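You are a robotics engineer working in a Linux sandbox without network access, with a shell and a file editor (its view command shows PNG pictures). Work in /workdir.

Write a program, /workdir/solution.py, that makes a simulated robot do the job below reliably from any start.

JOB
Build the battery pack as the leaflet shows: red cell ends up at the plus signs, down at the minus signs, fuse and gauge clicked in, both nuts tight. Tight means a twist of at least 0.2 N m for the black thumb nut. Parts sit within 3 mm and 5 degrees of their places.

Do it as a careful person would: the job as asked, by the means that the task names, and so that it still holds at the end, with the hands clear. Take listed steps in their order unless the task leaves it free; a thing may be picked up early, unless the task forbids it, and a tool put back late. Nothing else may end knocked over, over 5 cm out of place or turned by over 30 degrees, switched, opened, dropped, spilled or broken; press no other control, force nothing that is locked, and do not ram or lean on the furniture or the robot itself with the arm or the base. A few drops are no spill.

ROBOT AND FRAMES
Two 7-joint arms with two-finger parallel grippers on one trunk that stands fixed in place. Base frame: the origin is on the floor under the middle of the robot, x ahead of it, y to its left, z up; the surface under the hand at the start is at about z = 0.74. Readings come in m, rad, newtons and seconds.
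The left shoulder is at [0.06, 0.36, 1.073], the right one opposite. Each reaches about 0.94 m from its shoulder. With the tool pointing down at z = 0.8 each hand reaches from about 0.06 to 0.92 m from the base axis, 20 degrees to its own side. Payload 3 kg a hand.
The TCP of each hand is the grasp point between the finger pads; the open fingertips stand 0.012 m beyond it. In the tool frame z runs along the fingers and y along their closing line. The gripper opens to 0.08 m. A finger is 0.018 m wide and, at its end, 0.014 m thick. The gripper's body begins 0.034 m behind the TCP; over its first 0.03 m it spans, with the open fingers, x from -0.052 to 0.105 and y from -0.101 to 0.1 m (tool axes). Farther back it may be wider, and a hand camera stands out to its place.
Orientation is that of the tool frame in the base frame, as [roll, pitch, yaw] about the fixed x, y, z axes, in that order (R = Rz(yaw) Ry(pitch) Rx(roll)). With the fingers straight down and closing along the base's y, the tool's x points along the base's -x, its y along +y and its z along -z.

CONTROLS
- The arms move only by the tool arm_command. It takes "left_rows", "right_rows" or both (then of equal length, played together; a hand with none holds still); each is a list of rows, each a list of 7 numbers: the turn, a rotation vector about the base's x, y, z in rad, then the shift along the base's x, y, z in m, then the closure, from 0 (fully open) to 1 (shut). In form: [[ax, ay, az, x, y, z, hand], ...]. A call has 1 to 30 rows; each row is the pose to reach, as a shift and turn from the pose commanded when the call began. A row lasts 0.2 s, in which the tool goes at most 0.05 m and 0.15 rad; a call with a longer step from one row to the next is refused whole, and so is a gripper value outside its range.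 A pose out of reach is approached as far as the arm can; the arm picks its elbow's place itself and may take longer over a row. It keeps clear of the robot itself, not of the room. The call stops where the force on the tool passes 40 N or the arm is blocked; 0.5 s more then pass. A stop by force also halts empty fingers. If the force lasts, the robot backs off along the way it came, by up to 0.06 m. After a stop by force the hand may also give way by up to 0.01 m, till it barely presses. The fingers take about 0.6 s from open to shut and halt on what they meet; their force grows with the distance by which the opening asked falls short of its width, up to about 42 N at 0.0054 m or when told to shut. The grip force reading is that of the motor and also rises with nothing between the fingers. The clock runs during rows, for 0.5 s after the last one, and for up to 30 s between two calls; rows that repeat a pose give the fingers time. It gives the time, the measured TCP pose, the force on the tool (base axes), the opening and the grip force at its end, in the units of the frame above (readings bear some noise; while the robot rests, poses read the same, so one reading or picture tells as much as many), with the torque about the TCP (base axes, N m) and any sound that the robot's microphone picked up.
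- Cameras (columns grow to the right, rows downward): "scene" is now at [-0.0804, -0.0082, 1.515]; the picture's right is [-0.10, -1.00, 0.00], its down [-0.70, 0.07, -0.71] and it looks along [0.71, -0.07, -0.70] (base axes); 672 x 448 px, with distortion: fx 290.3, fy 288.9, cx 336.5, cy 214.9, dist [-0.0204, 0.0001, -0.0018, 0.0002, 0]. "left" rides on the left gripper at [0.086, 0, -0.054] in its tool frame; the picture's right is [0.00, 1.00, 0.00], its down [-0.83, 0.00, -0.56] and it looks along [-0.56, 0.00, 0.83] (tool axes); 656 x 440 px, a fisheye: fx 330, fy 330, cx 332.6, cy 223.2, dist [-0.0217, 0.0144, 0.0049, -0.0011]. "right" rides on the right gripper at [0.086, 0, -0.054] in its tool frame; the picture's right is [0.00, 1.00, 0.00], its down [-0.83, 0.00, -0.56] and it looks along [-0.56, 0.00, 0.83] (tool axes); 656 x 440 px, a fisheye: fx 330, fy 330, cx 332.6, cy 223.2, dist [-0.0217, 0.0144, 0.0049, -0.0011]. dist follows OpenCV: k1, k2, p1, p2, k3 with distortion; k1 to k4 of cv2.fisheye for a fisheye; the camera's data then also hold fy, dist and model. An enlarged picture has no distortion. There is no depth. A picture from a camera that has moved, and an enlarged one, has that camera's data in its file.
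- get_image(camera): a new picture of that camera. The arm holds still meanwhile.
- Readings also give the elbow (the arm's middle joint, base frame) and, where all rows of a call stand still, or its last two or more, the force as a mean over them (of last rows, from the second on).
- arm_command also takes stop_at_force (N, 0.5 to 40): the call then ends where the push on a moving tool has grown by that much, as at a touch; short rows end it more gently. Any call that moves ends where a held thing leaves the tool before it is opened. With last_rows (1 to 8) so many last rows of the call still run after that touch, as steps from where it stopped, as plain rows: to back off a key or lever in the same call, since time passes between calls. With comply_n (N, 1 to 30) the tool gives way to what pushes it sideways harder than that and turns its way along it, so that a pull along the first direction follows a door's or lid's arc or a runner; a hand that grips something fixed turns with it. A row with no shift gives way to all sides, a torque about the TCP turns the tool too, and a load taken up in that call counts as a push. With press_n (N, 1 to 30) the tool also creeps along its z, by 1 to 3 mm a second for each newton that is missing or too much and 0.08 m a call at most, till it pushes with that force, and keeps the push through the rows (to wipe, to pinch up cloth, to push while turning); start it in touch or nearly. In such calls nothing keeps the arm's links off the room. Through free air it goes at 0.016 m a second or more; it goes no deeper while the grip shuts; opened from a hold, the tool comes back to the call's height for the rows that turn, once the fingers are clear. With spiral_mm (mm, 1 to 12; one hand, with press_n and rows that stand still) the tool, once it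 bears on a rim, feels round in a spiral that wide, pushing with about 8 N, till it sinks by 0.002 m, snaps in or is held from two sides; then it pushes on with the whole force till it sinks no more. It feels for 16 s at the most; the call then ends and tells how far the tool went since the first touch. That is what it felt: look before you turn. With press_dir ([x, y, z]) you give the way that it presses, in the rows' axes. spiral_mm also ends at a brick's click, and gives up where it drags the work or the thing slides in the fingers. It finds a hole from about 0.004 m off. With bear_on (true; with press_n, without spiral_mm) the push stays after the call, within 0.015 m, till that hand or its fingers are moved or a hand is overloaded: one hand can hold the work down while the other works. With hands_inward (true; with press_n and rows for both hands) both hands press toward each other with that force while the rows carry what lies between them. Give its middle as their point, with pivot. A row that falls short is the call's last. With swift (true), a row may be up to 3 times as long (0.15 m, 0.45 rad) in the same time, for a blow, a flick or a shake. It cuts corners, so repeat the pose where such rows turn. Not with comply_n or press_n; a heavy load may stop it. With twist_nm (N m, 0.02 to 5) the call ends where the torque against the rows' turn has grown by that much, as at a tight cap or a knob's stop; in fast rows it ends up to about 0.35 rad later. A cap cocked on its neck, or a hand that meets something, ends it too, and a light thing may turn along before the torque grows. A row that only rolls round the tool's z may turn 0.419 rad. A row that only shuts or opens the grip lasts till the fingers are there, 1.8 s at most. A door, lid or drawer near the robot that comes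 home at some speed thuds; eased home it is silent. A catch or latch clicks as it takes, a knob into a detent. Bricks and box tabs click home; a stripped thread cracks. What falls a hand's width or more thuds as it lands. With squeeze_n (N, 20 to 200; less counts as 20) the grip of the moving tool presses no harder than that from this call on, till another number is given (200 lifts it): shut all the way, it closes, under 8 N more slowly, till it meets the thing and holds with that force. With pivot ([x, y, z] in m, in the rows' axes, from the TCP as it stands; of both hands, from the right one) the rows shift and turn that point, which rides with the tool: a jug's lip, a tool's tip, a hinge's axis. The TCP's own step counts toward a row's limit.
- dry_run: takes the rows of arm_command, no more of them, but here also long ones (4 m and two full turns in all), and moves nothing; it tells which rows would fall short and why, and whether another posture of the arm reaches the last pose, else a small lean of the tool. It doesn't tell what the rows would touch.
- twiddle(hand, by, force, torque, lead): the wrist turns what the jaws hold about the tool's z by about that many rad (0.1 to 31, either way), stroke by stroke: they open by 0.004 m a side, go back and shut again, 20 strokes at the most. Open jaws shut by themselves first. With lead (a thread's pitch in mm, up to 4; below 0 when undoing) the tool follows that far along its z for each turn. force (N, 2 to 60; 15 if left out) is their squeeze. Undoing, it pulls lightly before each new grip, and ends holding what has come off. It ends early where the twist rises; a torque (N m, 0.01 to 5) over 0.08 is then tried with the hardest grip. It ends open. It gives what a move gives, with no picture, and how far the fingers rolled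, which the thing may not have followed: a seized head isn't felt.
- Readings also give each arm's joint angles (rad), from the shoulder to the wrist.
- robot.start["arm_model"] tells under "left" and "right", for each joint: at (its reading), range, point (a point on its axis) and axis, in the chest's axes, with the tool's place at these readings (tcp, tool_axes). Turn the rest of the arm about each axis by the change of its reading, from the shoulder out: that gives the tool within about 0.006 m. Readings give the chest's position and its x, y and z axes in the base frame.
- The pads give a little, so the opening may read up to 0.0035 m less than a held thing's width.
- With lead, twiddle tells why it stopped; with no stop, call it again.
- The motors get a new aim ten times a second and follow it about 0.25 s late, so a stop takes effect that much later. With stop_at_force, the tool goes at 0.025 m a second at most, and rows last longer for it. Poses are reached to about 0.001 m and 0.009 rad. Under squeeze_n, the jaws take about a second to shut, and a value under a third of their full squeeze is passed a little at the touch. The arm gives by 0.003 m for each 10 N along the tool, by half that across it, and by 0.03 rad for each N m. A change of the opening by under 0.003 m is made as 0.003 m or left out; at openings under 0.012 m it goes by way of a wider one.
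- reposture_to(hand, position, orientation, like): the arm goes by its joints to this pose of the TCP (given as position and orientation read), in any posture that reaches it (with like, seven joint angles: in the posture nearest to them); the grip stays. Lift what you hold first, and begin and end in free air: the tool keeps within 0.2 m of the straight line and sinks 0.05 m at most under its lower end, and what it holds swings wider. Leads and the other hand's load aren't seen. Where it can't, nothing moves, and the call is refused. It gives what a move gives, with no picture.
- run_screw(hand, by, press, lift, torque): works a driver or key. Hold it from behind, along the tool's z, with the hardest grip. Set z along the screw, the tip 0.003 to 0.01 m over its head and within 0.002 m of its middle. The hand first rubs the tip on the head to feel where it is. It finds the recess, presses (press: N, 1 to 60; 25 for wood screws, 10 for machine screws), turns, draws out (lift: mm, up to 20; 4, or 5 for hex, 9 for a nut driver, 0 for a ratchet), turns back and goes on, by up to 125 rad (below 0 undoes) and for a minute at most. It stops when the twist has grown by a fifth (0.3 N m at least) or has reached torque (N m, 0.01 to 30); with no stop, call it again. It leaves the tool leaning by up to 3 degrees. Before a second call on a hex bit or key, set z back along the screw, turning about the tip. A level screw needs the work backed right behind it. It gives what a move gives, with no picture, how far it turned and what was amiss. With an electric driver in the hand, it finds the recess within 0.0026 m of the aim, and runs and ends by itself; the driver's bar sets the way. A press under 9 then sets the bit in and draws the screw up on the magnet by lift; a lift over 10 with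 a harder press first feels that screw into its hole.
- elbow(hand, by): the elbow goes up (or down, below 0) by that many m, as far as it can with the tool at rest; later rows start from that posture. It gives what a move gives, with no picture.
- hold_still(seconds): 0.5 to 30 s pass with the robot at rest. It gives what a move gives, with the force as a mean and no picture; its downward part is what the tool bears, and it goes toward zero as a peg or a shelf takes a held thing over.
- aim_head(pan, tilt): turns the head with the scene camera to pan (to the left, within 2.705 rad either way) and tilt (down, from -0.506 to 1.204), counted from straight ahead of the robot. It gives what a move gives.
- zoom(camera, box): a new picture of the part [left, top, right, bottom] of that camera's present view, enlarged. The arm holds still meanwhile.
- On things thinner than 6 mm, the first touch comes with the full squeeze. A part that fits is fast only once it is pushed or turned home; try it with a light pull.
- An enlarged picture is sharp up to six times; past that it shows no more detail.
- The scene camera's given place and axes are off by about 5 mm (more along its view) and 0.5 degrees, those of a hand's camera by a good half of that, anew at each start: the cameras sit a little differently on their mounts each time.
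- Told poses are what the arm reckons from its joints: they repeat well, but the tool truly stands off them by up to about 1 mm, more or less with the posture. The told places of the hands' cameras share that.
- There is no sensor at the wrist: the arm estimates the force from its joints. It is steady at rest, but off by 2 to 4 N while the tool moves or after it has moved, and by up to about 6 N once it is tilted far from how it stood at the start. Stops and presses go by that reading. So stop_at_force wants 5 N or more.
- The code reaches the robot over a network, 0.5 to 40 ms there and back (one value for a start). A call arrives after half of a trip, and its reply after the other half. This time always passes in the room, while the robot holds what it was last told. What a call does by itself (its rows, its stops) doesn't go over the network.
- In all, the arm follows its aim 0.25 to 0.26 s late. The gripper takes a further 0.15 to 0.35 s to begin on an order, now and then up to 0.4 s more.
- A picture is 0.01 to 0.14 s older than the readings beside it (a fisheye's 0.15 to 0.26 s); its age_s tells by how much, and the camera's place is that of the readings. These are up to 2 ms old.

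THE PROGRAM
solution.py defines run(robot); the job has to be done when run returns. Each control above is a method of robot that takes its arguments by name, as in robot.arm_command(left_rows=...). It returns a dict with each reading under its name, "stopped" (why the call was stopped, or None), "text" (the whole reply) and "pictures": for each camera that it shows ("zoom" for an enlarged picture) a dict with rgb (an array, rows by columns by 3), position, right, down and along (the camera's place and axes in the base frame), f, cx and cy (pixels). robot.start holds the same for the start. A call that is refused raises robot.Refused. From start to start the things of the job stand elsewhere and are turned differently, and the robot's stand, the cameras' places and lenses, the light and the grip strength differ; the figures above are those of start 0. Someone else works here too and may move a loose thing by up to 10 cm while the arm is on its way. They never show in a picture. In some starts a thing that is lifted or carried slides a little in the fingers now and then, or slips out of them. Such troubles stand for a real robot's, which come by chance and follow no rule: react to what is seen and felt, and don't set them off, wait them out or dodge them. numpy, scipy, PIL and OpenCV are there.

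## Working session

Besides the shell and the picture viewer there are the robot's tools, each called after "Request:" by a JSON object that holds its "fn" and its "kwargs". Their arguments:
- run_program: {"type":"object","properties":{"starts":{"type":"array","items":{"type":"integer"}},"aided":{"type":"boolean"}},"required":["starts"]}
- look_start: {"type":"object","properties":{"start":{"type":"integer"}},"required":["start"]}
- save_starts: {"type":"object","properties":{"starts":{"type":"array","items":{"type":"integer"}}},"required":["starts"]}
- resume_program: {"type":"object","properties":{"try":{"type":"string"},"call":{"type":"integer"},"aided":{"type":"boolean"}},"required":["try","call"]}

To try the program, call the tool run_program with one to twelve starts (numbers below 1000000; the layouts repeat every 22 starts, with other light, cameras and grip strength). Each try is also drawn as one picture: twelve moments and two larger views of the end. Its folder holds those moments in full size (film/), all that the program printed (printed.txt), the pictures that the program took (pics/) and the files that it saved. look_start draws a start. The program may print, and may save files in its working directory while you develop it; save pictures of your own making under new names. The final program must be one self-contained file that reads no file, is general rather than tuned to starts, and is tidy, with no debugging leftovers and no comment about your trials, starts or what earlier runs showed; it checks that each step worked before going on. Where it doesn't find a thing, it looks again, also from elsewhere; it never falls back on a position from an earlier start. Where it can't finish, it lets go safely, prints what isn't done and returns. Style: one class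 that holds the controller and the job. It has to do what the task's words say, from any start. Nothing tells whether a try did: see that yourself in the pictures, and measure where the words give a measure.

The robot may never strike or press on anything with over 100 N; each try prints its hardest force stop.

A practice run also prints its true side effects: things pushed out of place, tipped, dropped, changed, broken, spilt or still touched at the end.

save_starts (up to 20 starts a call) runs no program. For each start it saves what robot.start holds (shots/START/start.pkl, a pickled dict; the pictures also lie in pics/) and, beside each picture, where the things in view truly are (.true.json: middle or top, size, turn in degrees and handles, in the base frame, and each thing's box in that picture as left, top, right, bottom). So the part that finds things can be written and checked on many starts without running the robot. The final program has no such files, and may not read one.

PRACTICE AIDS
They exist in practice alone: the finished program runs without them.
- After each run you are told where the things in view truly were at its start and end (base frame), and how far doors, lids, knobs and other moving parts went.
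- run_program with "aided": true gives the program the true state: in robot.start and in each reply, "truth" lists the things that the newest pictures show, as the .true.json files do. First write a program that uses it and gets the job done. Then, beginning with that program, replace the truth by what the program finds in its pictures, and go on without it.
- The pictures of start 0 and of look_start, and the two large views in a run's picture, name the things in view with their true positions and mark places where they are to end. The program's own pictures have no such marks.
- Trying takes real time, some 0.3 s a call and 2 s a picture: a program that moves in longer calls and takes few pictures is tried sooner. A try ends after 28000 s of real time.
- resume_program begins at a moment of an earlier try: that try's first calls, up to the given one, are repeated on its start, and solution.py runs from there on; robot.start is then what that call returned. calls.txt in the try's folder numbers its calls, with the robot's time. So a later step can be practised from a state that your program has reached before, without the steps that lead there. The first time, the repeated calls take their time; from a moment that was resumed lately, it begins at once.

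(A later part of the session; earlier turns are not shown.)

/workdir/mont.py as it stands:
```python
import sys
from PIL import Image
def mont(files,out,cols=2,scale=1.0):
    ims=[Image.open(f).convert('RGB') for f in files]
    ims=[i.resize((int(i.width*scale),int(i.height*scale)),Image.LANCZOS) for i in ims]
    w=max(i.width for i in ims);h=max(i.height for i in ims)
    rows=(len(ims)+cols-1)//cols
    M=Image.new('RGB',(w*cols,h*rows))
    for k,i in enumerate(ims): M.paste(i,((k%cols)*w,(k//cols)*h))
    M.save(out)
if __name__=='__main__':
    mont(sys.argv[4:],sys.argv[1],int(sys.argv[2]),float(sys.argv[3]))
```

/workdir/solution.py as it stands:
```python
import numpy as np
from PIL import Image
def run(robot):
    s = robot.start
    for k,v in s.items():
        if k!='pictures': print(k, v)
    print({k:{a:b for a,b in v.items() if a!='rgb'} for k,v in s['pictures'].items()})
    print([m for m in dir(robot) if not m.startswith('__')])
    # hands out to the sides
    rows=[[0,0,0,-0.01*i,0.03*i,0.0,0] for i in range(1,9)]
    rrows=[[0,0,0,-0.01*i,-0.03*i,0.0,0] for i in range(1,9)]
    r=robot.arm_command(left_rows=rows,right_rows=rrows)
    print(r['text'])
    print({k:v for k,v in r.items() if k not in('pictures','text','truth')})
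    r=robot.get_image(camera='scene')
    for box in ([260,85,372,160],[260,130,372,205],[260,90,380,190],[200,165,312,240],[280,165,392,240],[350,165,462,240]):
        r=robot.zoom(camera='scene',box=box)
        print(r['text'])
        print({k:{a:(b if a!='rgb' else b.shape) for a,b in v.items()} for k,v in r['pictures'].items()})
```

View /workdir/v/a.png

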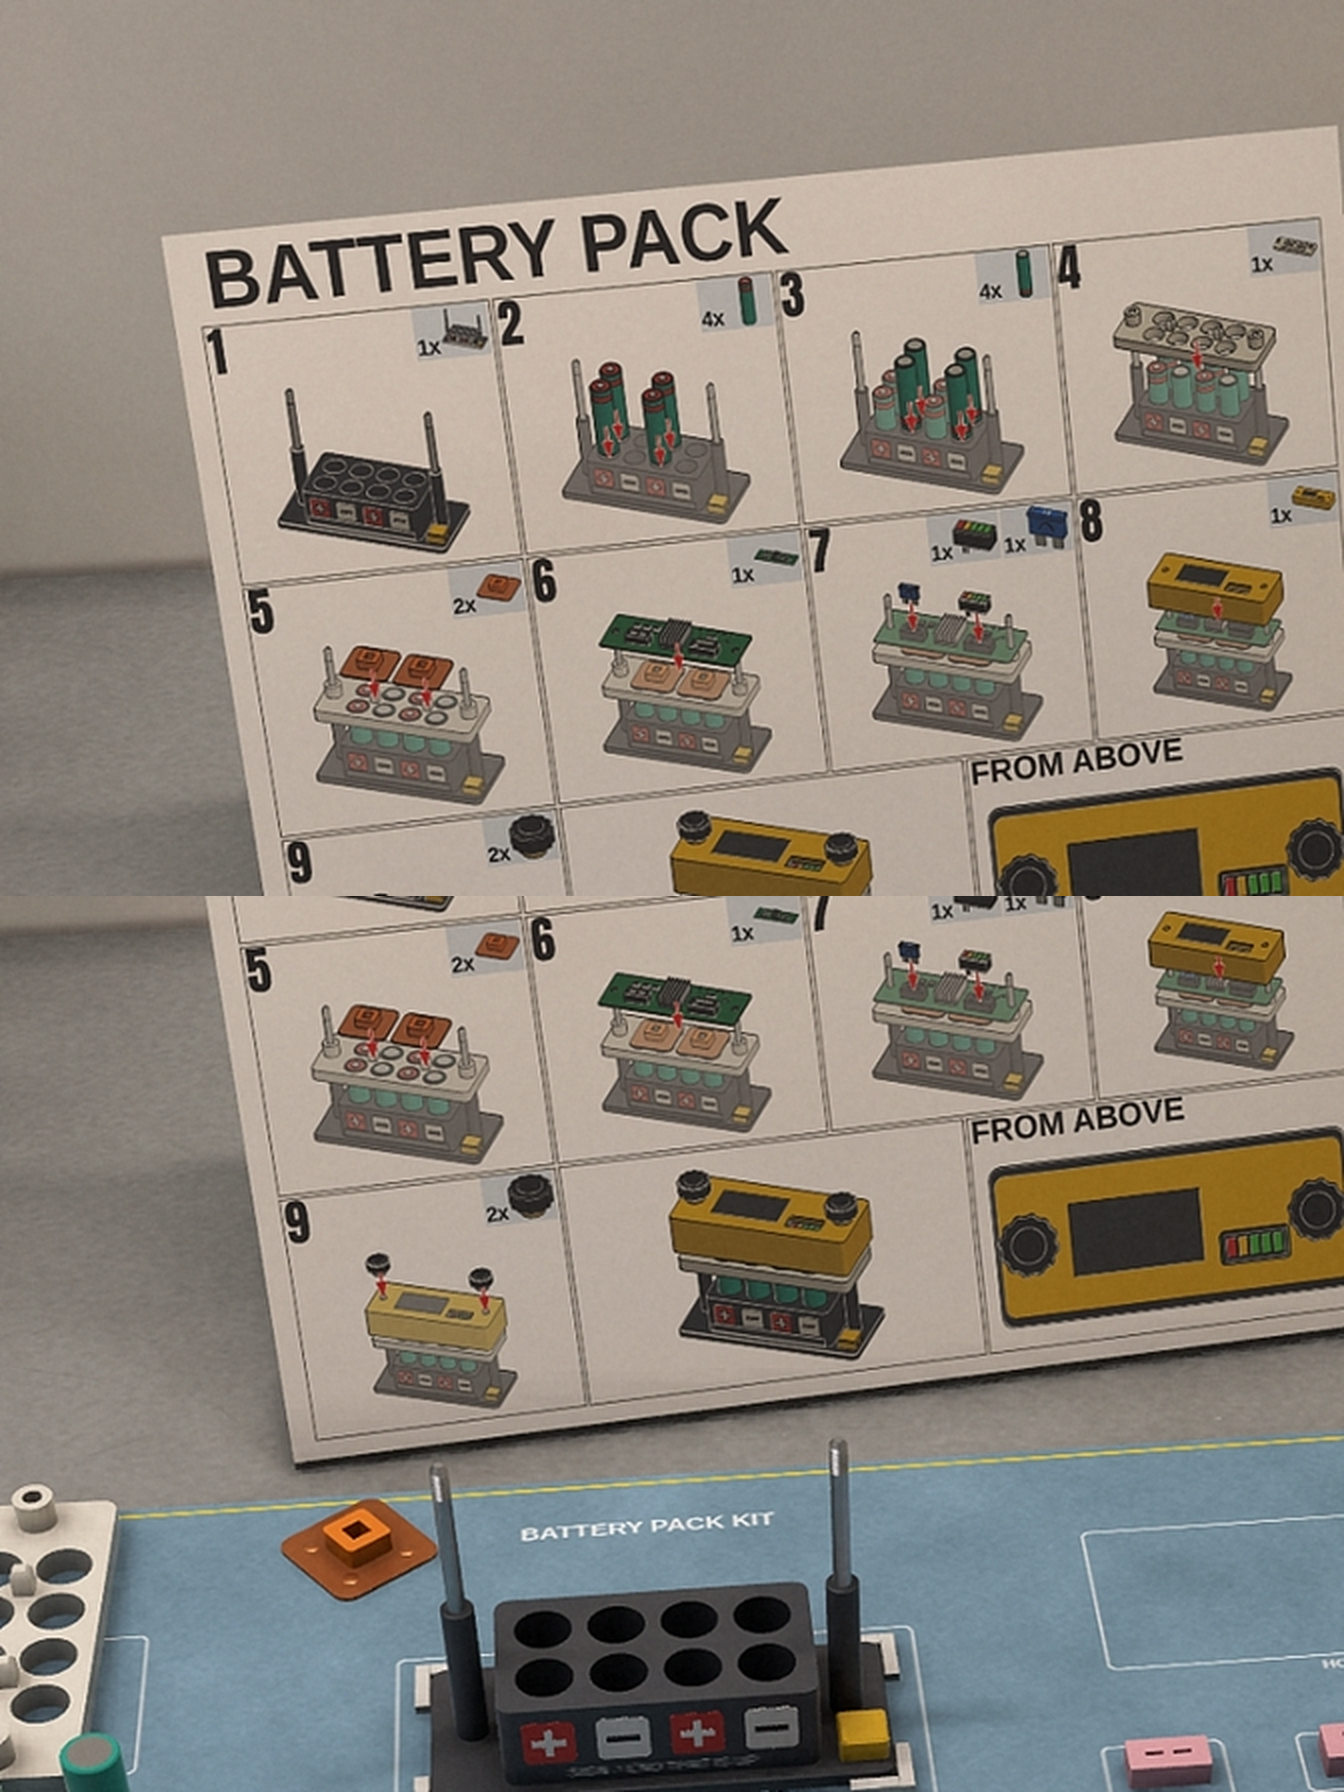

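View /workdir/v/b.png

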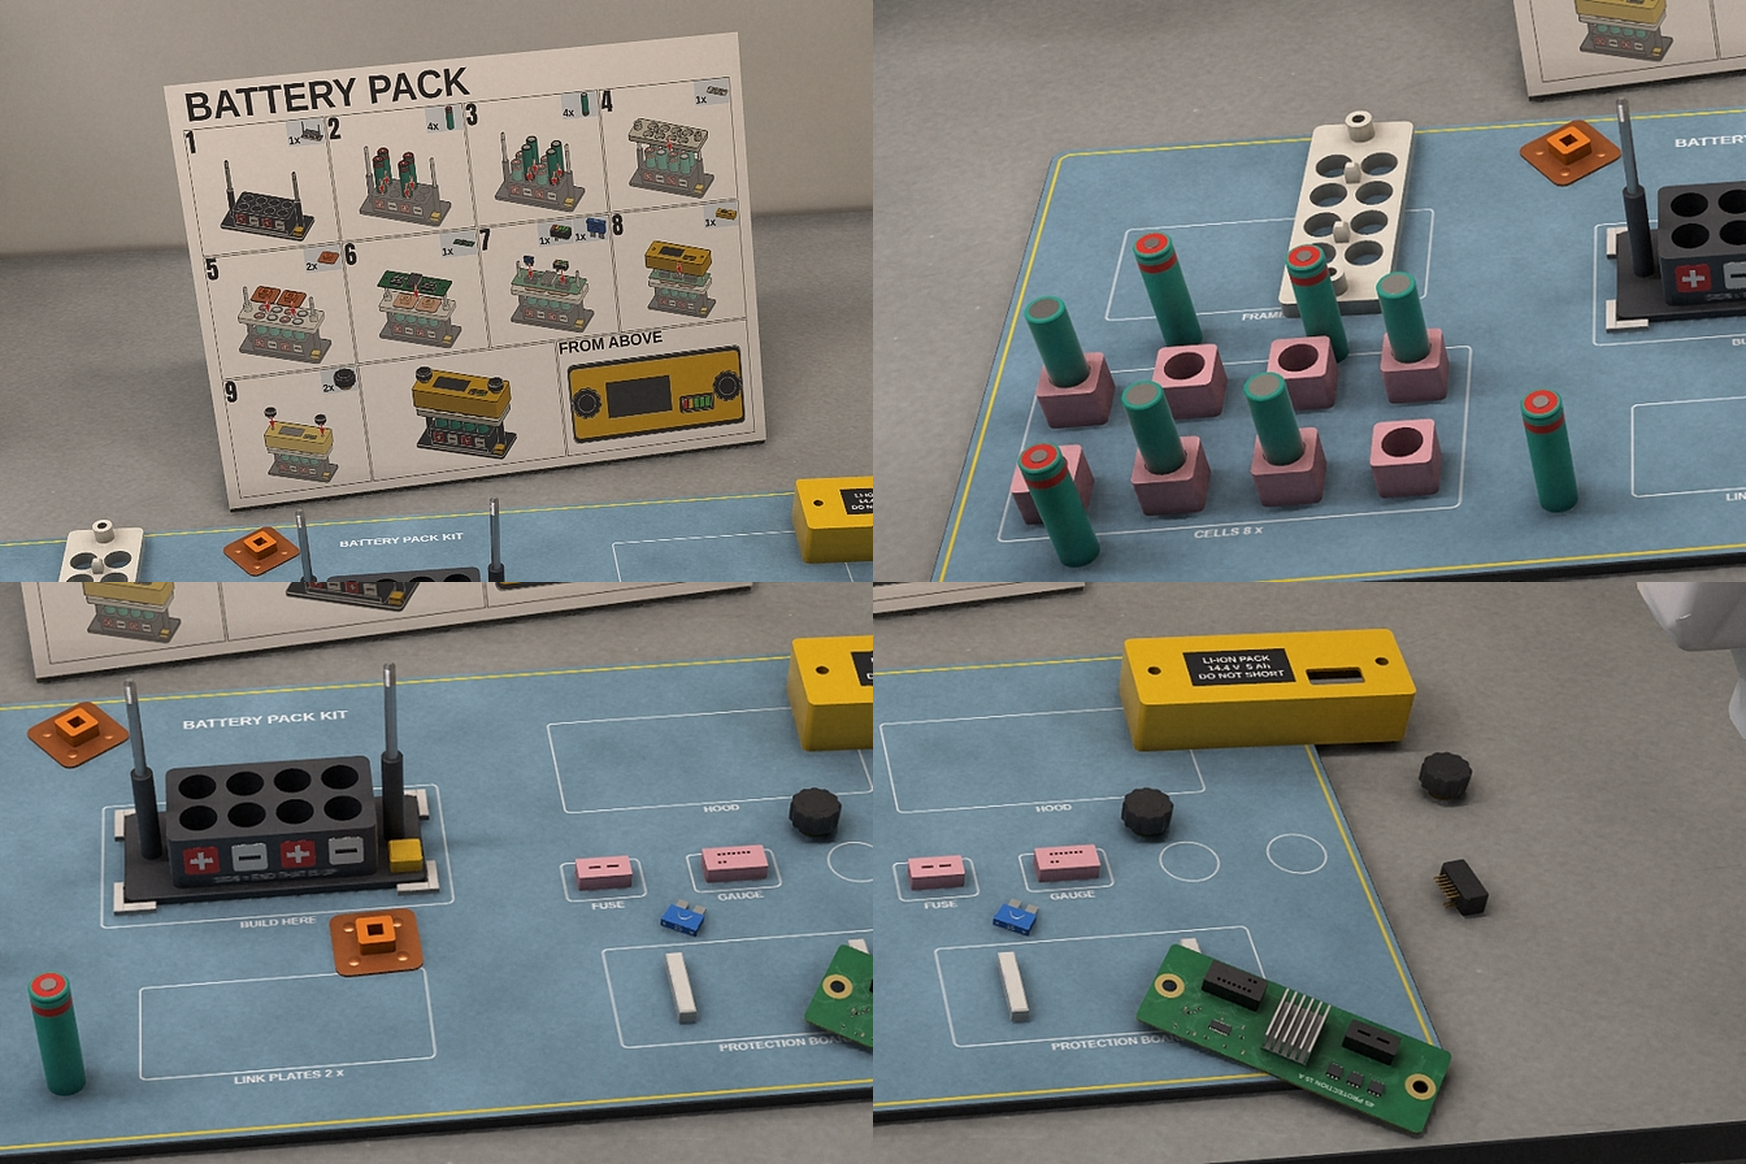

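```bash
cd /workdir; cat > tr.py <<'EOF'
import pickle,json,glob,sys
for s in map(int,sys.argv[1:]):
    d=pickle.load(open(f'shots/{s}/start.pkl','rb'))
    seen={}
    for f in glob.glob(f'shots/{s}/pics/*.true.json'):
        for t in json.load(open(f))['things']:
            seen[(t['name'],tuple(t['centre']))]=t
    print('== start',s,d['left_position'],d['right_position'],d['head pan, tilt'],d['chest position'],d['pictures']['scene']['position'])
    cells=[(t['centre'],t['tilt']) for k,t in sorted(seen.items()) if k[0]=='pack cell']
    print('  cells',' '.join(f"{c[0]:.3f},{c[1]:.3f},{c[2]:.3f}/{t}" for c,t in cells))
    for k,t in sorted(seen.items()):
        if k[0]!='pack cell': print('  ',t['name'],t['centre'],t['yaw'],t['tilt'],t['foot_top_z'],{a:b for a,b in t.items() if a not in('name','centre','yaw','tilt','foot_top_z','size','box')} or '')
EOF
python3 tr.py 1 2 3 4 5 6 7 8 9 10; python3 mont.py v/a.png 3 0.95 shots/{1,2,3,4,5,6,7,8,9}/pics/000_scene.png
```

```text
== start 1 [0.6214, 0.2168, 1.0034] [0.5137, -0.2545, 1.0784] [0.209, 0.581] [-0.0, 0.0, 1.0731] [-0.074   0.0191  1.5326]
  cells 0.603,0.340,0.780/0 0.610,0.146,0.780/0 0.650,0.227,0.780/180 0.650,0.281,0.780/180 0.712,0.173,0.780/180 0.712,0.227,0.780/0 0.712,0.335,0.780/180 0.739,0.291,0.780/0
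   black thumb nut [0.738, -0.296, 0.756] -90.0 0 [0.748, 0.765] 
   cell frame [0.837, 0.181, 0.758] 164.0 0 [0.748, 0.769] 
   gauge module [0.891, -0.267, 0.754] 102.0 90 [0.748, 0.761] 
   link plate [0.683, -0.104, 0.753] 75.0 0 [0.748, 0.757] 
   link plate [0.858, -0.021, 0.753] 37.0 0 [0.748, 0.757] 
   pack fuse [0.854, -0.125, 0.751] -153.0 90 [0.748, 0.753] 
   pack hood [0.828, -0.235, 0.764] -90.0 0 [0.748, 0.78] 
   protection board [0.624, -0.332, 0.755] 21.0 0 [0.748, 0.763] 
== start 2 [0.648, 0.2347, 1.0325] [0.6246, -0.3085, 1.0883] [0.026, 0.831] [0.0, -0.0001, 1.0729] [-0.0825  0.0021  1.5108]
  cells 0.546,0.160,0.780/0 0.566,0.337,0.780/0 0.600,0.227,0.780/180 0.600,0.281,0.780/180 0.662,0.173,0.780/180 0.662,0.227,0.780/0 0.662,0.335,0.780/180 0.692,0.266,0.780/0
   black thumb nut [0.688, -0.296, 0.756] -90.0 0 [0.748, 0.765] 
   cell frame [0.777, 0.221, 0.758] -76.0 0 [0.748, 0.769] 
   gauge module [0.699, -0.398, 0.75] -127.0 79 [0.739, 0.762] 
   link plate [0.549, -0.088, 0.753] -93.0 0 [0.748, 0.757] 
   link plate [0.612, 0.086, 0.753] 83.0 0 [0.748, 0.757] 
   pack fuse [0.711, -0.201, 0.751] 52.0 90 [0.748, 0.753] 
   pack hood [0.82, -0.349, 0.764] 136.0 0 [0.748, 0.78] 
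   protection board [0.567, -0.337, 0.755] -56.0 0 [0.748, 0.763] 
== start 3 [0.641, 0.2393, 1.0048] [0.4355, -0.2858, 0.9973] [-0.18, 0.846] [-0.0, 0.0001, 1.0727] [-0.0846 -0.0145  1.5095]
  cells 0.516,0.003,0.780/0 0.522,0.277,0.780/0 0.550,0.127,0.780/180 0.550,0.181,0.780/180 0.612,0.073,0.780/180 0.612,0.181,0.780/0 0.612,0.235,0.780/180 0.647,0.151,0.780/0
   black thumb nut [0.72, -0.441, 0.756] -146.0 0 [0.748, 0.765] 
   cell frame [0.786, 0.169, 0.758] -175.0 0 [0.748, 0.769] 
   gauge module [0.603, -0.48, 0.754] -76.0 90 [0.748, 0.761] 
   link plate [0.541, -0.22, 0.753] 106.0 0 [0.748, 0.757] 
   link plate [0.685, 0.064, 0.753] 125.0 0 [0.748, 0.757] 
   pack fuse [0.6, -0.287, 0.751] -169.0 90 [0.748, 0.753] 
   pack hood [0.728, -0.335, 0.764] -90.0 0 [0.748, 0.78] 
   protection board [0.544, -0.401, 0.762] 81.0 5 [0.748, 0.776] 
== start 4 [0.6724, 0.1869, 1.0071] [0.5447, -0.261, 1.0052] [-0.093, 0.737] [-0.0001, -0.0, 1.0729] [-0.0783 -0.008   1.5187]
  cells 0.655,0.046,0.780/0 0.663,0.242,0.780/0 0.700,0.127,0.780/180 0.700,0.181,0.780/180 0.762,0.073,0.780/180 0.762,0.235,0.780/180 0.789,0.185,0.780/0 0.796,0.148,0.780/0
   black thumb nut [0.843, -0.442, 0.756] 25.0 0 [0.748, 0.765] 
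   cell frame [0.884, 0.157, 0.758] -120.0 0 [0.748, 0.769] 
   gauge module [0.746, -0.485, 0.754] 158.0 90 [0.748, 0.761] 
   link plate [0.73, 0.003, 0.753] -139.0 0 [0.748, 0.757] 
   link plate [0.908, -0.114, 0.753] -23.0 0 [0.748, 0.757] 
   pack fuse [0.822, -0.313, 0.751] 72.0 90 [0.748, 0.753] 
   pack hood [0.922, -0.368, 0.764] -6.0 0 [0.748, 0.78] 
   protection board [0.68, -0.326, 0.763] -61.0 9 [0.746, 0.779] 
== start 5 [0.6523, 0.231, 1.0043] [0.5825, -0.2694, 1.087] [-0.105, 0.74] [0.0001, -0.0, 1.073] [-0.0785 -0.0091  1.5184]
  cells 0.602,0.250,0.780/0 0.650,0.127,0.780/180 0.650,0.181,0.780/180 0.664,0.015,0.780/0 0.712,0.073,0.780/180 0.712,0.181,0.780/0 0.712,0.235,0.780/180 0.751,0.162,0.780/0
   black thumb nut [0.885, -0.378, 0.756] 133.0 0 [0.748, 0.765] 
   cell frame [0.847, 0.137, 0.758] -52.0 0 [0.748, 0.769] 
   gauge module [0.707, -0.494, 0.752] 42.0 104 [0.74, 0.763] 
   link plate [0.642, -0.119, 0.753] -19.0 0 [0.748, 0.757] 
   link plate [0.847, -0.161, 0.753] -1.0 0 [0.748, 0.757] 
   pack fuse [0.737, -0.225, 0.751] 109.0 90 [0.748, 0.753] 
   pack hood [0.806, -0.416, 0.764] -98.0 0 [0.748, 0.78] 
   protection board [0.673, -0.388, 0.763] 104.0 6 [0.748, 0.778] 
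== start 6 [0.6667, 0.2075, 1.0857] [0.5958, -0.3033, 1.0242] [-0.065, 0.768] [0.0001, -0.0, 1.0727] [-0.0795 -0.0055  1.516 ]
  cells 0.612,0.092,0.780/0 0.642,0.262,0.780/0 0.650,0.127,0.780/180 0.650,0.181,0.780/180 0.712,0.073,0.780/180 0.712,0.181,0.780/0 0.712,0.235,0.780/180 0.753,0.123,0.780/0
   black thumb nut [0.738, -0.396, 0.756] -90.0 0 [0.748, 0.765] 
   cell frame [0.846, 0.069, 0.758] 74.0 0 [0.748, 0.769] 
   gauge module [0.871, -0.446, 0.754] -117.0 90 [0.748, 0.761] 
   link plate [0.626, 0.002, 0.753] -55.0 0 [0.748, 0.757] 
   link plate [0.67, -0.093, 0.753] 119.0 0 [0.748, 0.757] 
   pack fuse [0.707, -0.227, 0.751] 86.0 90 [0.748, 0.753] 
   pack hood [0.828, -0.335, 0.764] -90.0 0 [0.748, 0.78] 
   protection board [0.616, -0.413, 0.76] 87.0 11 [0.748, 0.772] 
== start 7 [0.6594, 0.1516, 1.1003] [0.4585, -0.3134, 1.0161] [-0.216, 0.806] [0.0001, -0.0002, 1.0729] [-0.0831 -0.0178  1.5127]
  cells 0.510,0.219,0.780/0 0.520,0.019,0.780/0 0.550,0.077,0.780/180 0.550,0.131,0.780/180 0.612,0.023,0.780/180 0.612,0.185,0.780/180 0.640,0.057,0.780/0 0.652,0.103,0.780/0
   black thumb nut [0.644, -0.483, 0.756] 82.0 0 [0.748, 0.765] 
   cell frame [0.765, 0.117, 0.758] -100.0 0 [0.748, 0.769] 
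   gauge module [0.623, -0.584, 0.746] 54.0 90 [0.74, 0.753] 
   link plate [0.595, -0.245, 0.753] -175.0 0 [0.748, 0.757] 
   link plate [0.76, -0.212, 0.753] 46.0 0 [0.748, 0.757] 
   pack fuse [0.709, -0.37, 0.751] -56.0 90 [0.748, 0.753] 
   pack hood [0.807, -0.417, 0.764] -175.0 0 [0.748, 0.78] 
   protection board [0.535, -0.374, 0.755] -26.0 0 [0.748, 0.763] 
== start 8 [0.5938, 0.192, 1.0483] [0.6377, -0.2685, 1.0862] [-0.185, 0.85] [-0.0, -0.0, 1.073] [-0.0848 -0.0149  1.5093]
  cells 0.488,0.271,0.780/0 0.550,0.177,0.780/180 0.550,0.231,0.780/180 0.566,0.097,0.780/0 0.612,0.123,0.780/180 0.612,0.231,0.780/0 0.612,0.285,0.780/180 0.637,0.164,0.780/0
   black thumb nut [0.627, -0.329, 0.756] 28.0 0 [0.748, 0.765] 
   cell frame [0.708, 0.204, 0.758] -90.0 0 [0.748, 0.769] 
   gauge module [0.702, -0.393, 0.754] 70.0 90 [0.748, 0.761] 
   link plate [0.585, 0.033, 0.753] -42.0 0 [0.748, 0.757] 
   link plate [0.756, 0.071, 0.753] -91.0 0 [0.748, 0.757] 
   pack fuse [0.65, -0.25, 0.751] 49.0 90 [0.748, 0.753] 
   pack hood [0.728, -0.285, 0.764] -90.0 0 [0.748, 0.78] 
   protection board [0.532, -0.405, 0.758] 68.0 5 [0.745, 0.771] 
== start 9 [0.5534, 0.1975, 0.9969] [0.6071, -0.1848, 1.0755] [-0.068, 0.789] [0.0, -0.0, 1.0731] [-0.0805 -0.0057  1.5143]
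  cells 0.543,0.335,0.780/0 0.599,0.136,0.780/0 0.600,0.227,0.780/180 0.600,0.281,0.780/180 0.662,0.173,0.780/180 0.662,0.227,0.780/0 0.662,0.281,0.780/0 0.662,0.335,0.780/180
   black thumb nut [0.698, -0.275, 0.756] -14.0 0 [0.748, 0.765] 
   cell frame [0.765, 0.196, 0.758] 47.0 0 [0.748, 0.769] 
   gauge module [0.874, -0.245, 0.751] 170.0 93 [0.74, 0.763] 
   link plate [0.589, 0.041, 0.753] 61.0 0 [0.748, 0.757] 
   link plate [0.825, 0.083, 0.753] 170.0 0 [0.748, 0.757] 
   pack fuse [0.691, -0.139, 0.751] 114.0 90 [0.748, 0.753] 
   pack hood [0.575, -0.364, 0.764] 75.0 0 [0.748, 0.78] 
   protection board [0.801, -0.379, 0.755] 166.0 0 [0.748, 0.763] 
== start 10 [0.6144, 0.2548, 1.0158] [0.5216, -0.1685, 1.0467] [0.003, 0.757] [0.0001, 0.0, 1.073] [-7.890e-02  2.000e-04  1.517e+00]
  cells 0.617,0.419,0.780/0 0.650,0.277,0.780/180 0.650,0.331,0.780/180 0.658,0.150,0.780/0 0.712,0.223,0.780/180 0.712,0.331,0.780/0 0.712,0.385,0.780/180 0.739,0.287,0.780/0
   black thumb nut [0.738, -0.246, 0.756] -90.0 0 [0.748, 0.765] 
   cell frame [0.806, 0.326, 0.758] 95.0 0 [0.748, 0.769] 
   gauge module [0.743, -0.348, 0.75] 119.0 82 [0.739, 0.762] 
   link plate [0.6, 0.027, 0.753] 171.0 0 [0.748, 0.757] 
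   link plate [0.689, 0.048, 0.753] -142.0 0 [0.748, 0.757] 
   pack fuse [0.822, -0.123, 0.751] 8.0 90 [0.748, 0.753] 
   pack hood [0.862, -0.261, 0.764] 66.0 0 [0.748, 0.78] 
   protection board [0.655, -0.185, 0.763] -90.0 0 [0.756, 0.771] 
```

View /workdir/v/a.png

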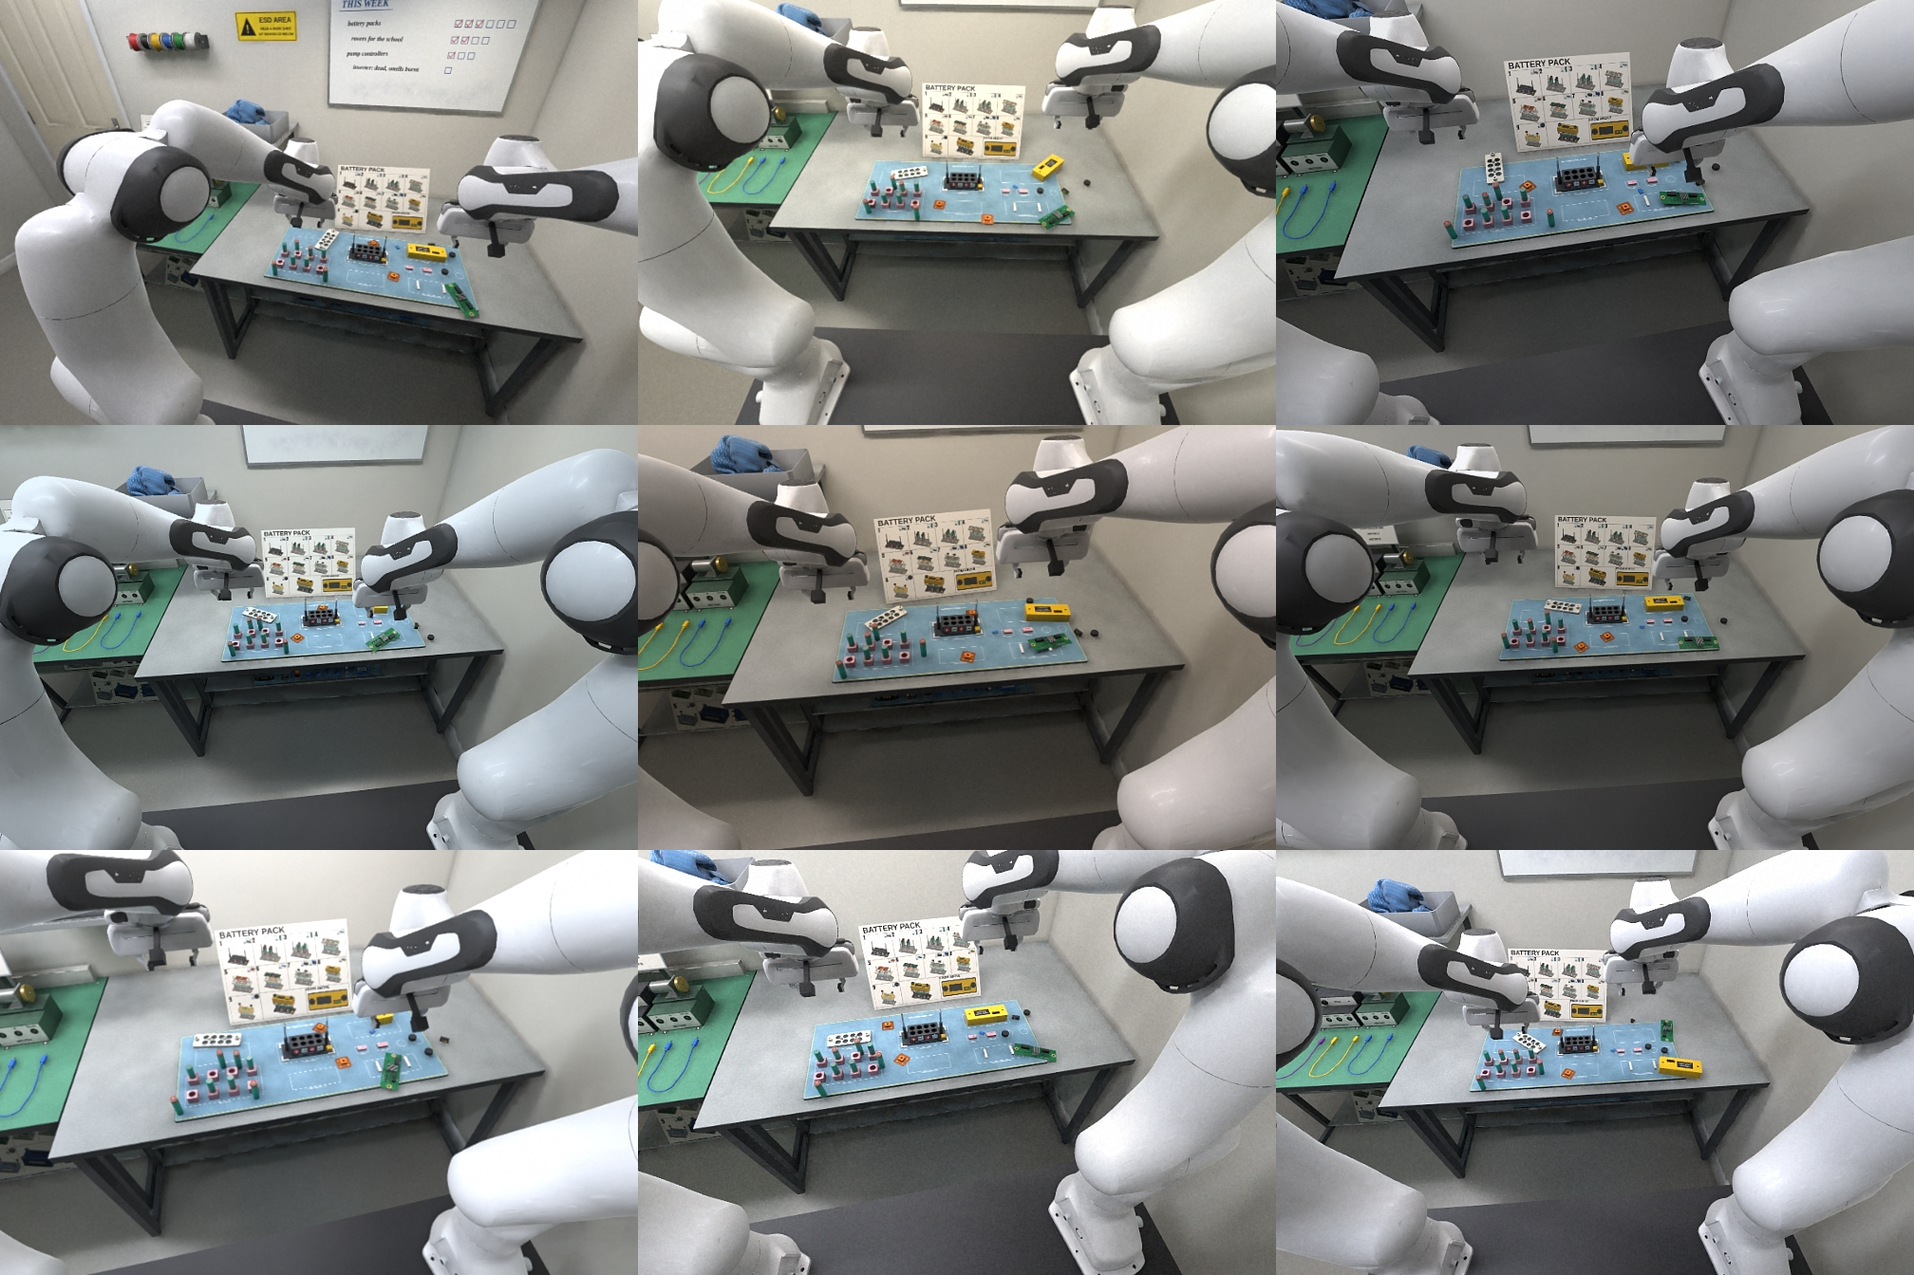

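```bash
cd /workdir; cat > ex.py <<'EOF'
import numpy as np, cv2, pickle, time, json
from scipy.spatial.transform import Rotation as Rot
def rv(v): return Rot.from_rotvec(np.asarray(v,float)).as_matrix()
def Rz(a): return rv([0,0,a])
def Ry(a): return rv([0,a,0])
def Rx(a): return rv([a,0,0])
DOWN=np.diag([-1.,1,-1])
rad=np.radians
def project(c,P):
    P=np.atleast_2d(P)
    q=(P-np.array(c['position']))@np.array([c['right'],c['down'],c['along']]).T
    m=c.get('model'); fy=c.get('fy',c['f'])
    if m=='fisheye':
        r=np.hypot(q[:,0],q[:,1])+1e-12; t=np.arctan2(r,q[:,2]); k=c['dist']
        td=t*(1+k[0]*t**2+k[1]*t**4+k[2]*t**6+k[3]*t**8); x=q[:,0]/r*td; y=q[:,1]/r*td
    else:
        x=q[:,0]/q[:,2]; y=q[:,1]/q[:,2]
        if m=='radial':
            k=c['dist']; r2=x*x+y*y; s=1+k[0]*r2+k[1]*r2**2+k[4]*r2**3
            x,y=x*s+2*k[2]*x*y+k[3]*(r2+2*x*x), y*s+k[2]*(r2+2*y*y)+2*k[3]*x*y
    return np.stack([c['f']*x+c['cx'],fy*y+c['cy']],1)
class Ex:
    def __init__(s,robot):
        s.r=robot; s.st=robot.start; s.g={'left':0.,'right':0.}; s.log=[]
        s.cam={}
        for h in('left','right'):
            if h in robot.start.get('pictures',{}):
                c=robot.start['pictures'][h]; p,R=s.pose(h)
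                s.cam[h]=(c,R.T@(c['position']-p),R.T@np.array([c['right'],c['down'],c['along']]).T)
    def pose(s,h): return np.array(s.st[h+'_position']),Rot.from_euler('xyz',s.st[h+'_orientation']).as_matrix()
    def call(s,n,**k):
        r=getattr(s.r,n)(**k)
        if 'left_position' in r: s.st=r
        return r
    def move(s,h,p,R=None,g=None,v=0.04,w=0.13,**k):
        p0,R0=s.pose(h)
        if R is None:R=R0
        if g is not None: s.g[h]=g
        d=np.array(p)-p0; a=Rot.from_matrix(R@R0.T).as_rotvec()
        n=max(1,int(np.ceil(max(np.linalg.norm(d)/v,np.linalg.norm(a)/w))))
        done=0
        while done<n:
            m=min(30,n-done)
            rows=[[*map(float,a*i/n),*map(float,d*i/n),s.g[h]] for i in range(1,m+1)]
            r=s.call('arm_command',**{h+'_rows':rows},**k); done+=m
            if r['stopped']: print('STOP',r['stopped']); break
        p1,R1=s.pose(h)
        print(h,'err mm',np.round((p1-p)*1e3,1),'mrad',np.round(Rot.from_matrix(R1@R.T).as_rotvec()*1e3),'q',s.st[h+'_joint angles'],'F',s.st[h+'_ft_force'],'w',s.st[h+'_width'],'t',s.st['time'])
        return r
    def camnow(s,h):
        c,t,Rc=s.cam[h]; p,R=s.pose(h); A=R@Rc
        return dict(c,position=p+R@t,right=A[:,0],down=A[:,1],along=A[:,2])
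    def zoom(s,h,P,half,tag=''):
        c=s.camnow(h); u=project(c,P)[0]; d=np.linalg.norm(np.array(P)-c['position'])
        hw=max(55,half/d*c['f']); hh=hw*440/656
        u=np.clip(u,[hw,hh],[656-hw,440-hh])
        r=s.call('zoom',camera=h,box=[int(u[0]-hw),int(u[1]-hh),int(u[0]+hw),int(u[1]+hh)])
        z=r['pictures']['zoom']; s.log.append(dict(z,tag=tag,hand=h,pose=s.pose(h),q=s.st[h+'_joint angles'],width=s.st[h+'_width']))
        return z
    def image(s,h,tag=''):
        r=s.call('get_image',camera=h); z=r['pictures'][h]
        s.log.append(dict(z,tag=tag,hand=h,pose=s.pose(h) if h!='scene' else None))
        return z
    def aim(s,h,P,dist,yaw,pitch):
        """camera at dist from P; tool yawed and pitched (forward positive)"""
        R=Rz(rad(yaw))@Ry(-rad(pitch))@DOWN; c,t,Rc=s.cam[h]
        return np.array(P)-R@Rc[:,2]*dist-R@t,R
    def save(s): pickle.dump(s.log,open('log.pkl','wb'))
EOF
cat > e1.py <<'EOF'
def run(robot):
    e=Ex(robot); t0=time.time()
    e.move('left',[0.45,0.45,1.05],DOWN)
    H=np.array([0.78,0.0,0.80])
    for yaw,pitch,dist in [(0,0,.27),(0,25,.25),(45,10,.27),(90,10,.27),(-20,20,.27),(70,-10,.3)]:
        p,R=e.aim('right',H,dist,yaw,pitch); e.move('right',p,R)
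        if yaw==0 and pitch==0: e.image('right')
        z=e.zoom('right',H+[0,0,0.01],0.115,'holder')
        print({k:v for k,v in z.items() if k!='rgb'},e.camnow('right')['along'])
        e.zoom('right',H+[0,0,-0.02],0.06,'holes')
    print(time.time()-t0)
    for name,P,half in [('board',[0.607,-0.315,0.76],0.085),('fuse',[0.705,-0.201,0.751],0.02),('gauge',[0.705,-0.426,0.746],0.02),('nut',[0.766,-0.279,0.756],0.02),('hood',[0.853,-0.362,0.764],0.09),('link',[0.704,-0.047,0.753],0.04)]:
        for yaw,pitch,dist in [(0,-20,.2),(60,10,.2),(-50,10,.2)]:
            if name=='hood' and pitch<0: pitch=0
            p,R=e.aim('right',P,dist,yaw,pitch); p[2]=max(p[2],0.83); 
            if name=='link' : p,R=e.aim('right',P,.27,yaw,pitch)
            e.move('right',p,R)
            e.zoom('right',P,half,name)
    e.move('right',[0.5,-0.4,1.05],DOWN)
    for name,P,half in [('frame',[0.836,0.216,0.758],0.085),('cell',[0.627,0.103,0.78],0.05)]:
        for yaw,pitch,dist in [(0,0,.25),(50,10,.25),(-60,10,.25)]:
            p,R=e.aim('left',P,dist,yaw,pitch); p[2]=max(p[2],0.87); e.move('left',p,R)
            e.zoom('left',P,half,name)
    print(time.time()-t0)
    e.save()
EOF
cat ex.py e1.py > solution.py
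```

```text
(no output)
```

Request:
{"fn": "run_program", "kwargs": {"starts": [0]}}

```text
start 0: the program ran to its end; ended at 88 s after 69 calls; force stops 0; side effects: none; picture: runs/003_start0/film.png
truly, at the start (base frame, m): pack cell middle [0.616, 0.32, 0.78], turned -173.0 degrees; pack cell middle [0.65, 0.281, 0.78], turned -90.0 degrees; pack cell middle [0.65, 0.227, 0.78], turned -90.0 degrees; pack cell middle [0.627, 0.103, 0.78], turned -4.0 degrees; pack cell middle [0.712, 0.335, 0.78], turned -90.0 degrees; pack cell middle [0.754, 0.292, 0.78], turned -77.0 degrees; pack cell middle [0.737, 0.218, 0.78], turned 151.0 degrees; pack cell middle [0.712, 0.173, 0.78], turned -90.0 degrees; cell frame middle [0.836, 0.216, 0.758], turned 178.0 degrees; link plate middle [0.704, -0.047, 0.753], turned 2.0 degrees; link plate middle [0.882, 0.102, 0.753], turned -54.0 degrees; protection board middle [0.607, -0.315, 0.759], turned 58.0 degrees; pack hood middle [0.853, -0.362, 0.764], turned -92.0 degrees; pack fuse middle [0.705, -0.201, 0.751], turned -122.0 degrees; gauge module middle [0.705, -0.426, 0.746], turned 9.0 degrees; black thumb nut middle [0.766, -0.279, 0.756], turned 34.0 degrees
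truly, at the end (base frame, m): pack cell middle [0.616, 0.32, 0.78], turned -173.0 degrees; pack cell middle [0.65, 0.281, 0.78], turned -90.0 degrees; pack cell middle [0.65, 0.227, 0.78], turned -90.0 degrees; pack cell middle [0.627, 0.103, 0.78], turned -4.0 degrees; pack cell middle [0.712, 0.335, 0.78], turned -90.0 degrees; pack cell middle [0.754, 0.292, 0.78], turned -77.0 degrees; pack cell middle [0.737, 0.218, 0.78], turned 151.0 degrees; pack cell middle [0.712, 0.173, 0.78], turned -90.0 degrees; cell frame middle [0.836, 0.216, 0.758], turned 178.0 degrees; link plate middle [0.704, -0.047, 0.753], turned 2.0 degrees; link plate middle [0.882, 0.102, 0.753], turned -54.0 degrees; protection board middle [0.607, -0.315, 0.759], turned 58.0 degrees; pack hood middle [0.853, -0.362, 0.764], turned -92.0 degrees; pack fuse middle [0.705, -0.201, 0.751], turned -122.0 degrees; gauge module middle [0.705, -0.426, 0.746], turned 9.0 degrees; black thumb nut middle [0.766, -0.279, 0.756], turned 34.0 degrees
0.0801 t 37.1
right err mm [1.1 0.3 0.5] mrad [-2. -5. -2.] q [-0.637, 0.586, 0.461, 1.95, -0.143, 0.607, -1.183] F [-1.3, 1.3, 0.8] w 0.0801 t 39.4
right err mm [-0.1  0.7 -0.3] mrad [ 5. -4. -8.] q [0.131, 0.489, -0.168, 2.056, -0.105, 0.487, 0.958] F [0.3, 0.4, -0.2] w 0.0801 t 43.0
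right err mm [-0.3 -0.7  1.4] mrad [ 5. -4.  7.] q [0.047, 1.119, 0.122, 0.777, -0.066, 1.593, 0.122] F [-0.5, 1.3, -0.6] w 0.0801 t 45.1
right err mm [-0.1 -0.5 -0.8] mrad [-4. -4.  0.] q [-0.302, 0.672, 0.379, 1.752, -0.136, 0.667, -0.956] F [-0.9, 1.1, -0.7] w 0.0801 t 47.6
right err mm [-0.1  0.5 -1. ] mrad [ 5. -5. -9.] q [0.393, 0.656, -0.223, 1.731, -0.026, 0.681, 1.124] F [0.7, 0.2, -0.1] w 0.0801 t 51.1
right err mm [ 0.1 -0.1  0.5] mrad [2. 5. 9.] q [-0.019, 0.934, 0.028, 1.138, -0.024, 1.075, 0.0] F [-0.5, 0.3, -0.3] w 0.0801 t 53.2
right err mm [ 0.6  0.1 -0. ] mrad [ 3. -2.  0.] q [-0.278, 0.929, 0.288, 1.232, -0.082, 0.93, -1.11] F [0.3, -0.5, -0.4] w 0.0801 t 55.6
right err mm [ 0.   0.3 -0.6] mrad [  1.  -1. -11.] q [0.246, 0.881, -0.246, 1.316, 0.059, 0.862, 0.944] F [-1.8, 1.4, 0.5] w 0.0801 t 59.1
right err mm [-0.8 -0.1  0.5] mrad [ 4. -5.  9.] q [0.368, 0.918, 0.086, 0.977, 0.075, 1.562, 0.41] F [-1.6, 1.7, 0.7] w 0.0801 t 61.5
right err mm [-0.7  0.8 -0.2] mrad [-5. -5.  0.] q [0.099, 0.435, 0.269, 1.981, -0.007, 0.604, -0.709] F [-3.1, -0.4, -1.2] w 0.0801 t 63.8
right err mm [ 1.1 -0.6  0.3] mrad [ 4.  2. -5.] q [0.791, 0.644, -0.211, 1.59, -0.054, 0.904, 1.532] F [-0.6, 0.8, 0.3] w 0.0801 t 67.4
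right err mm [-0.3 -0.4 -0.3] mrad [6. 0. 7.] q [0.368, -0.325, -0.443, 2.445, -0.157, 0.998, 0.026] F [0.5, -0.5, -0.2] w 0.0801 t 70.3
left err mm [-1.3  2.4  1.1] mrad [1. 0. 2.] q [0.192, 0.749, 0.003, 1.372, -0.003, 1.021, 0.197] F [0.0, -0.7, -1.7] w 0.0801 t 73.8
left err mm [ 0.8 -0.4 -0.9] mrad [-1. -1. -3.] q [0.466, 0.813, -0.22, 1.34, -0.003, 0.935, 1.192] F [0.1, 0.3, -0.2] w 0.0801 t 76.5
left err mm [ 0.2 -0.8 -0.5] mrad [ 1. -6. -0.] q [-0.155, 0.752, 0.297, 1.473, -0.077, 0.838, -0.946] F [-1.0, -1.5, -0.8] w 0.0801 t 80.0
left err mm [-1.1 -0.6  0.7] mrad [-6.  2.  2.] q [0.291, 0.255, 0.178, 2.122, -0.056, 0.768, 0.506] F [0.2, -0.3, -1.7] w 0.0801 t 82.5
left err mm [ 0.5  0.2 -0.3] mrad [ 0. -2. -2.] q [0.565, 0.354, 0.021, 2.011, -0.264, 0.773, 1.646] F [-0.4, 0.0, -0.7] w 0.0801 t 84.6
left err mm [0.7 0.3 0.2] mrad [ 1. -3. -3.] q [-0.045, 0.216, 0.37, 2.278, 0.073, 0.532, -0.799] F [-1.2, -1.5, -1.0] w 0.0801 t 88.1
91.32112646102905
```

```bash
cd /workdir; head -12 runs/003_start0/printed.txt | cut -c1-420; ls runs/003_start0 runs/003_start0/pics | head -30; cd runs/003_start0/pics; F=($(ls *_zoom.png)); cd /workdir; P=runs/003_start0/pics; python3 mont.py v/a.png 3 1 $(for i in 0 1 2 4 6 7 8 10 11; do echo $P/${F[$i]}; done)
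```

```text
left err mm [ 0.7 -0.9  0.1] mrad [1. 0. 2.] q [-0.04, -0.431, -0.176, 2.564, -0.087, 1.004, -0.152] F [0.3, -0.2, -1.0] w 0.0801 t 2.7
right err mm [-0.7 -0.5  1. ] mrad [-2.  2.  2.] q [0.408, 0.74, 0.141, 1.239, -0.103, 1.171, 0.552] F [-1.4, -1.3, -0.6] w 0.0801 t 4.6
{'position': array([ 6.2700e-01, -3.0000e-04,  1.0239e+00]), 'right': array([-8.e-04,  1.e+00, -9.e-04]), 'down': array([0.8268, 0.0011, 0.5625]), 'along': array([ 5.625e-01, -3.000e-04, -8.268e-01]), 'f': 673.8, 'cx': 326.8, 'cy': 311.3, 'age_s': 0.227} [ 5.62148391e-01  4.71468446e-04 -8.27025939e-01]
right err mm [ 0.4  0.5 -0.5] mrad [ 5.  0. -4.] q [0.614, 0.532, -0.079, 1.857, -0.466, 0.415, 0.958] F [0.6, 0.2, -0.3] w 0.0801 t 6.2
{'position': array([0.5653, 0.0011, 0.9269]), 'right': array([0.0054, 1.    , 0.0062]), 'down': array([ 0.5103, -0.0081,  0.86  ]), 'along': array([ 0.86  , -0.0016, -0.5103]), 'f': 609.7, 'cx': 330.6, 'cy': 301.1, 'age_s': 0.216} [ 8.59858292e-01 -1.58244661e-04 -5.10516045e-01]
right err mm [-0.3  0.3  0.1] mrad [ 5. -6.  5.] q [0.106, 0.576, 0.358, 1.646, -0.173, 0.787, -0.283] F [-0.3, 1.0, 0.5] w 0.0801 t 8.1
{'position': array([ 0.6462, -0.1336,  0.9922]), 'right': array([-7.103e-01,  7.039e-01, -5.000e-04]), 'down': array([0.5   , 0.5048, 0.7037]), 'along': array([ 0.4956,  0.4996, -0.7105]), 'f': 670.8, 'cx': 330.7, 'cy': 311.4, 'age_s': 0.213} [ 0.49490711  0.50064716 -0.71021286]
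right err mm [-0.  -0.4  0.1] mrad [-8.  2.  2.] q [0.003, 0.857, 0.492, 1.185, -0.23, 1.117, -1.145] F [-1.6, -0.8, 0.5] w 0.0801 t 10.1
{'position': array([ 0.7797, -0.1889,  0.9937]), 'right': array([-1.0e+00, -2.6e-03, -2.0e-04]), 'down': array([-0.002 ,  0.7212,  0.6928]), 'along': array([-0.0016,  0.6928, -0.7212]), 'f': 672.0, 'cx': 329.5, 'cy': 302.9, 'age_s': 0.223} [-0.00345219  0.69323722 -0.72068938]
right err mm [ 0.6 -0.4 -0.2] mrad [-1. -5. -5.] q [0.707, 0.609, -0.094, 1.613, -0.356, 0.757, 1.23] F [0.4, -1.7, 0.4] w 0.0801 t 13.6
{'position': array([0.575 , 0.0752, 0.9563]), 'right': array([3.480e-01, 9.375e-01, 9.000e-04]), 'down': array([ 0.5426, -0.2021,  0.8154]), 'along': array([ 0.7646, -0.2833, -0.579 ]), 'f': 673.2, 'cx': 326.8, 'cy': 307.7, 'age_s': 0.213} [ 0.76490992 -0.28172906 -0.57924476]
right err mm [-2.9 -0.5  0.2] mrad [ -0. -11.   1.] q [0.314, 1.143, 0.539, 0.466, -0.602, 1.717, -0.684] F [-1.9, 1.7, 0.6] w 0.0801 t 18.1
runs/003_start0:
calls.txt
film
film.png
log.pkl
pics
printed.txt
solution.py

runs/003_start0/pics:
000_left.json
000_left.png
000_right.json
000_right.png
000_scene.json
000_scene.png
003_right.json
003_right.png
004_zoom.json
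004_zoom.png
005_zoom.json
005_zoom.png
008_zoom.json
008_zoom.png
009_zoom.json
009_zoom.png
011_zoom.json
011_zoom.png
012_zoom.json
012_zoom.png
```

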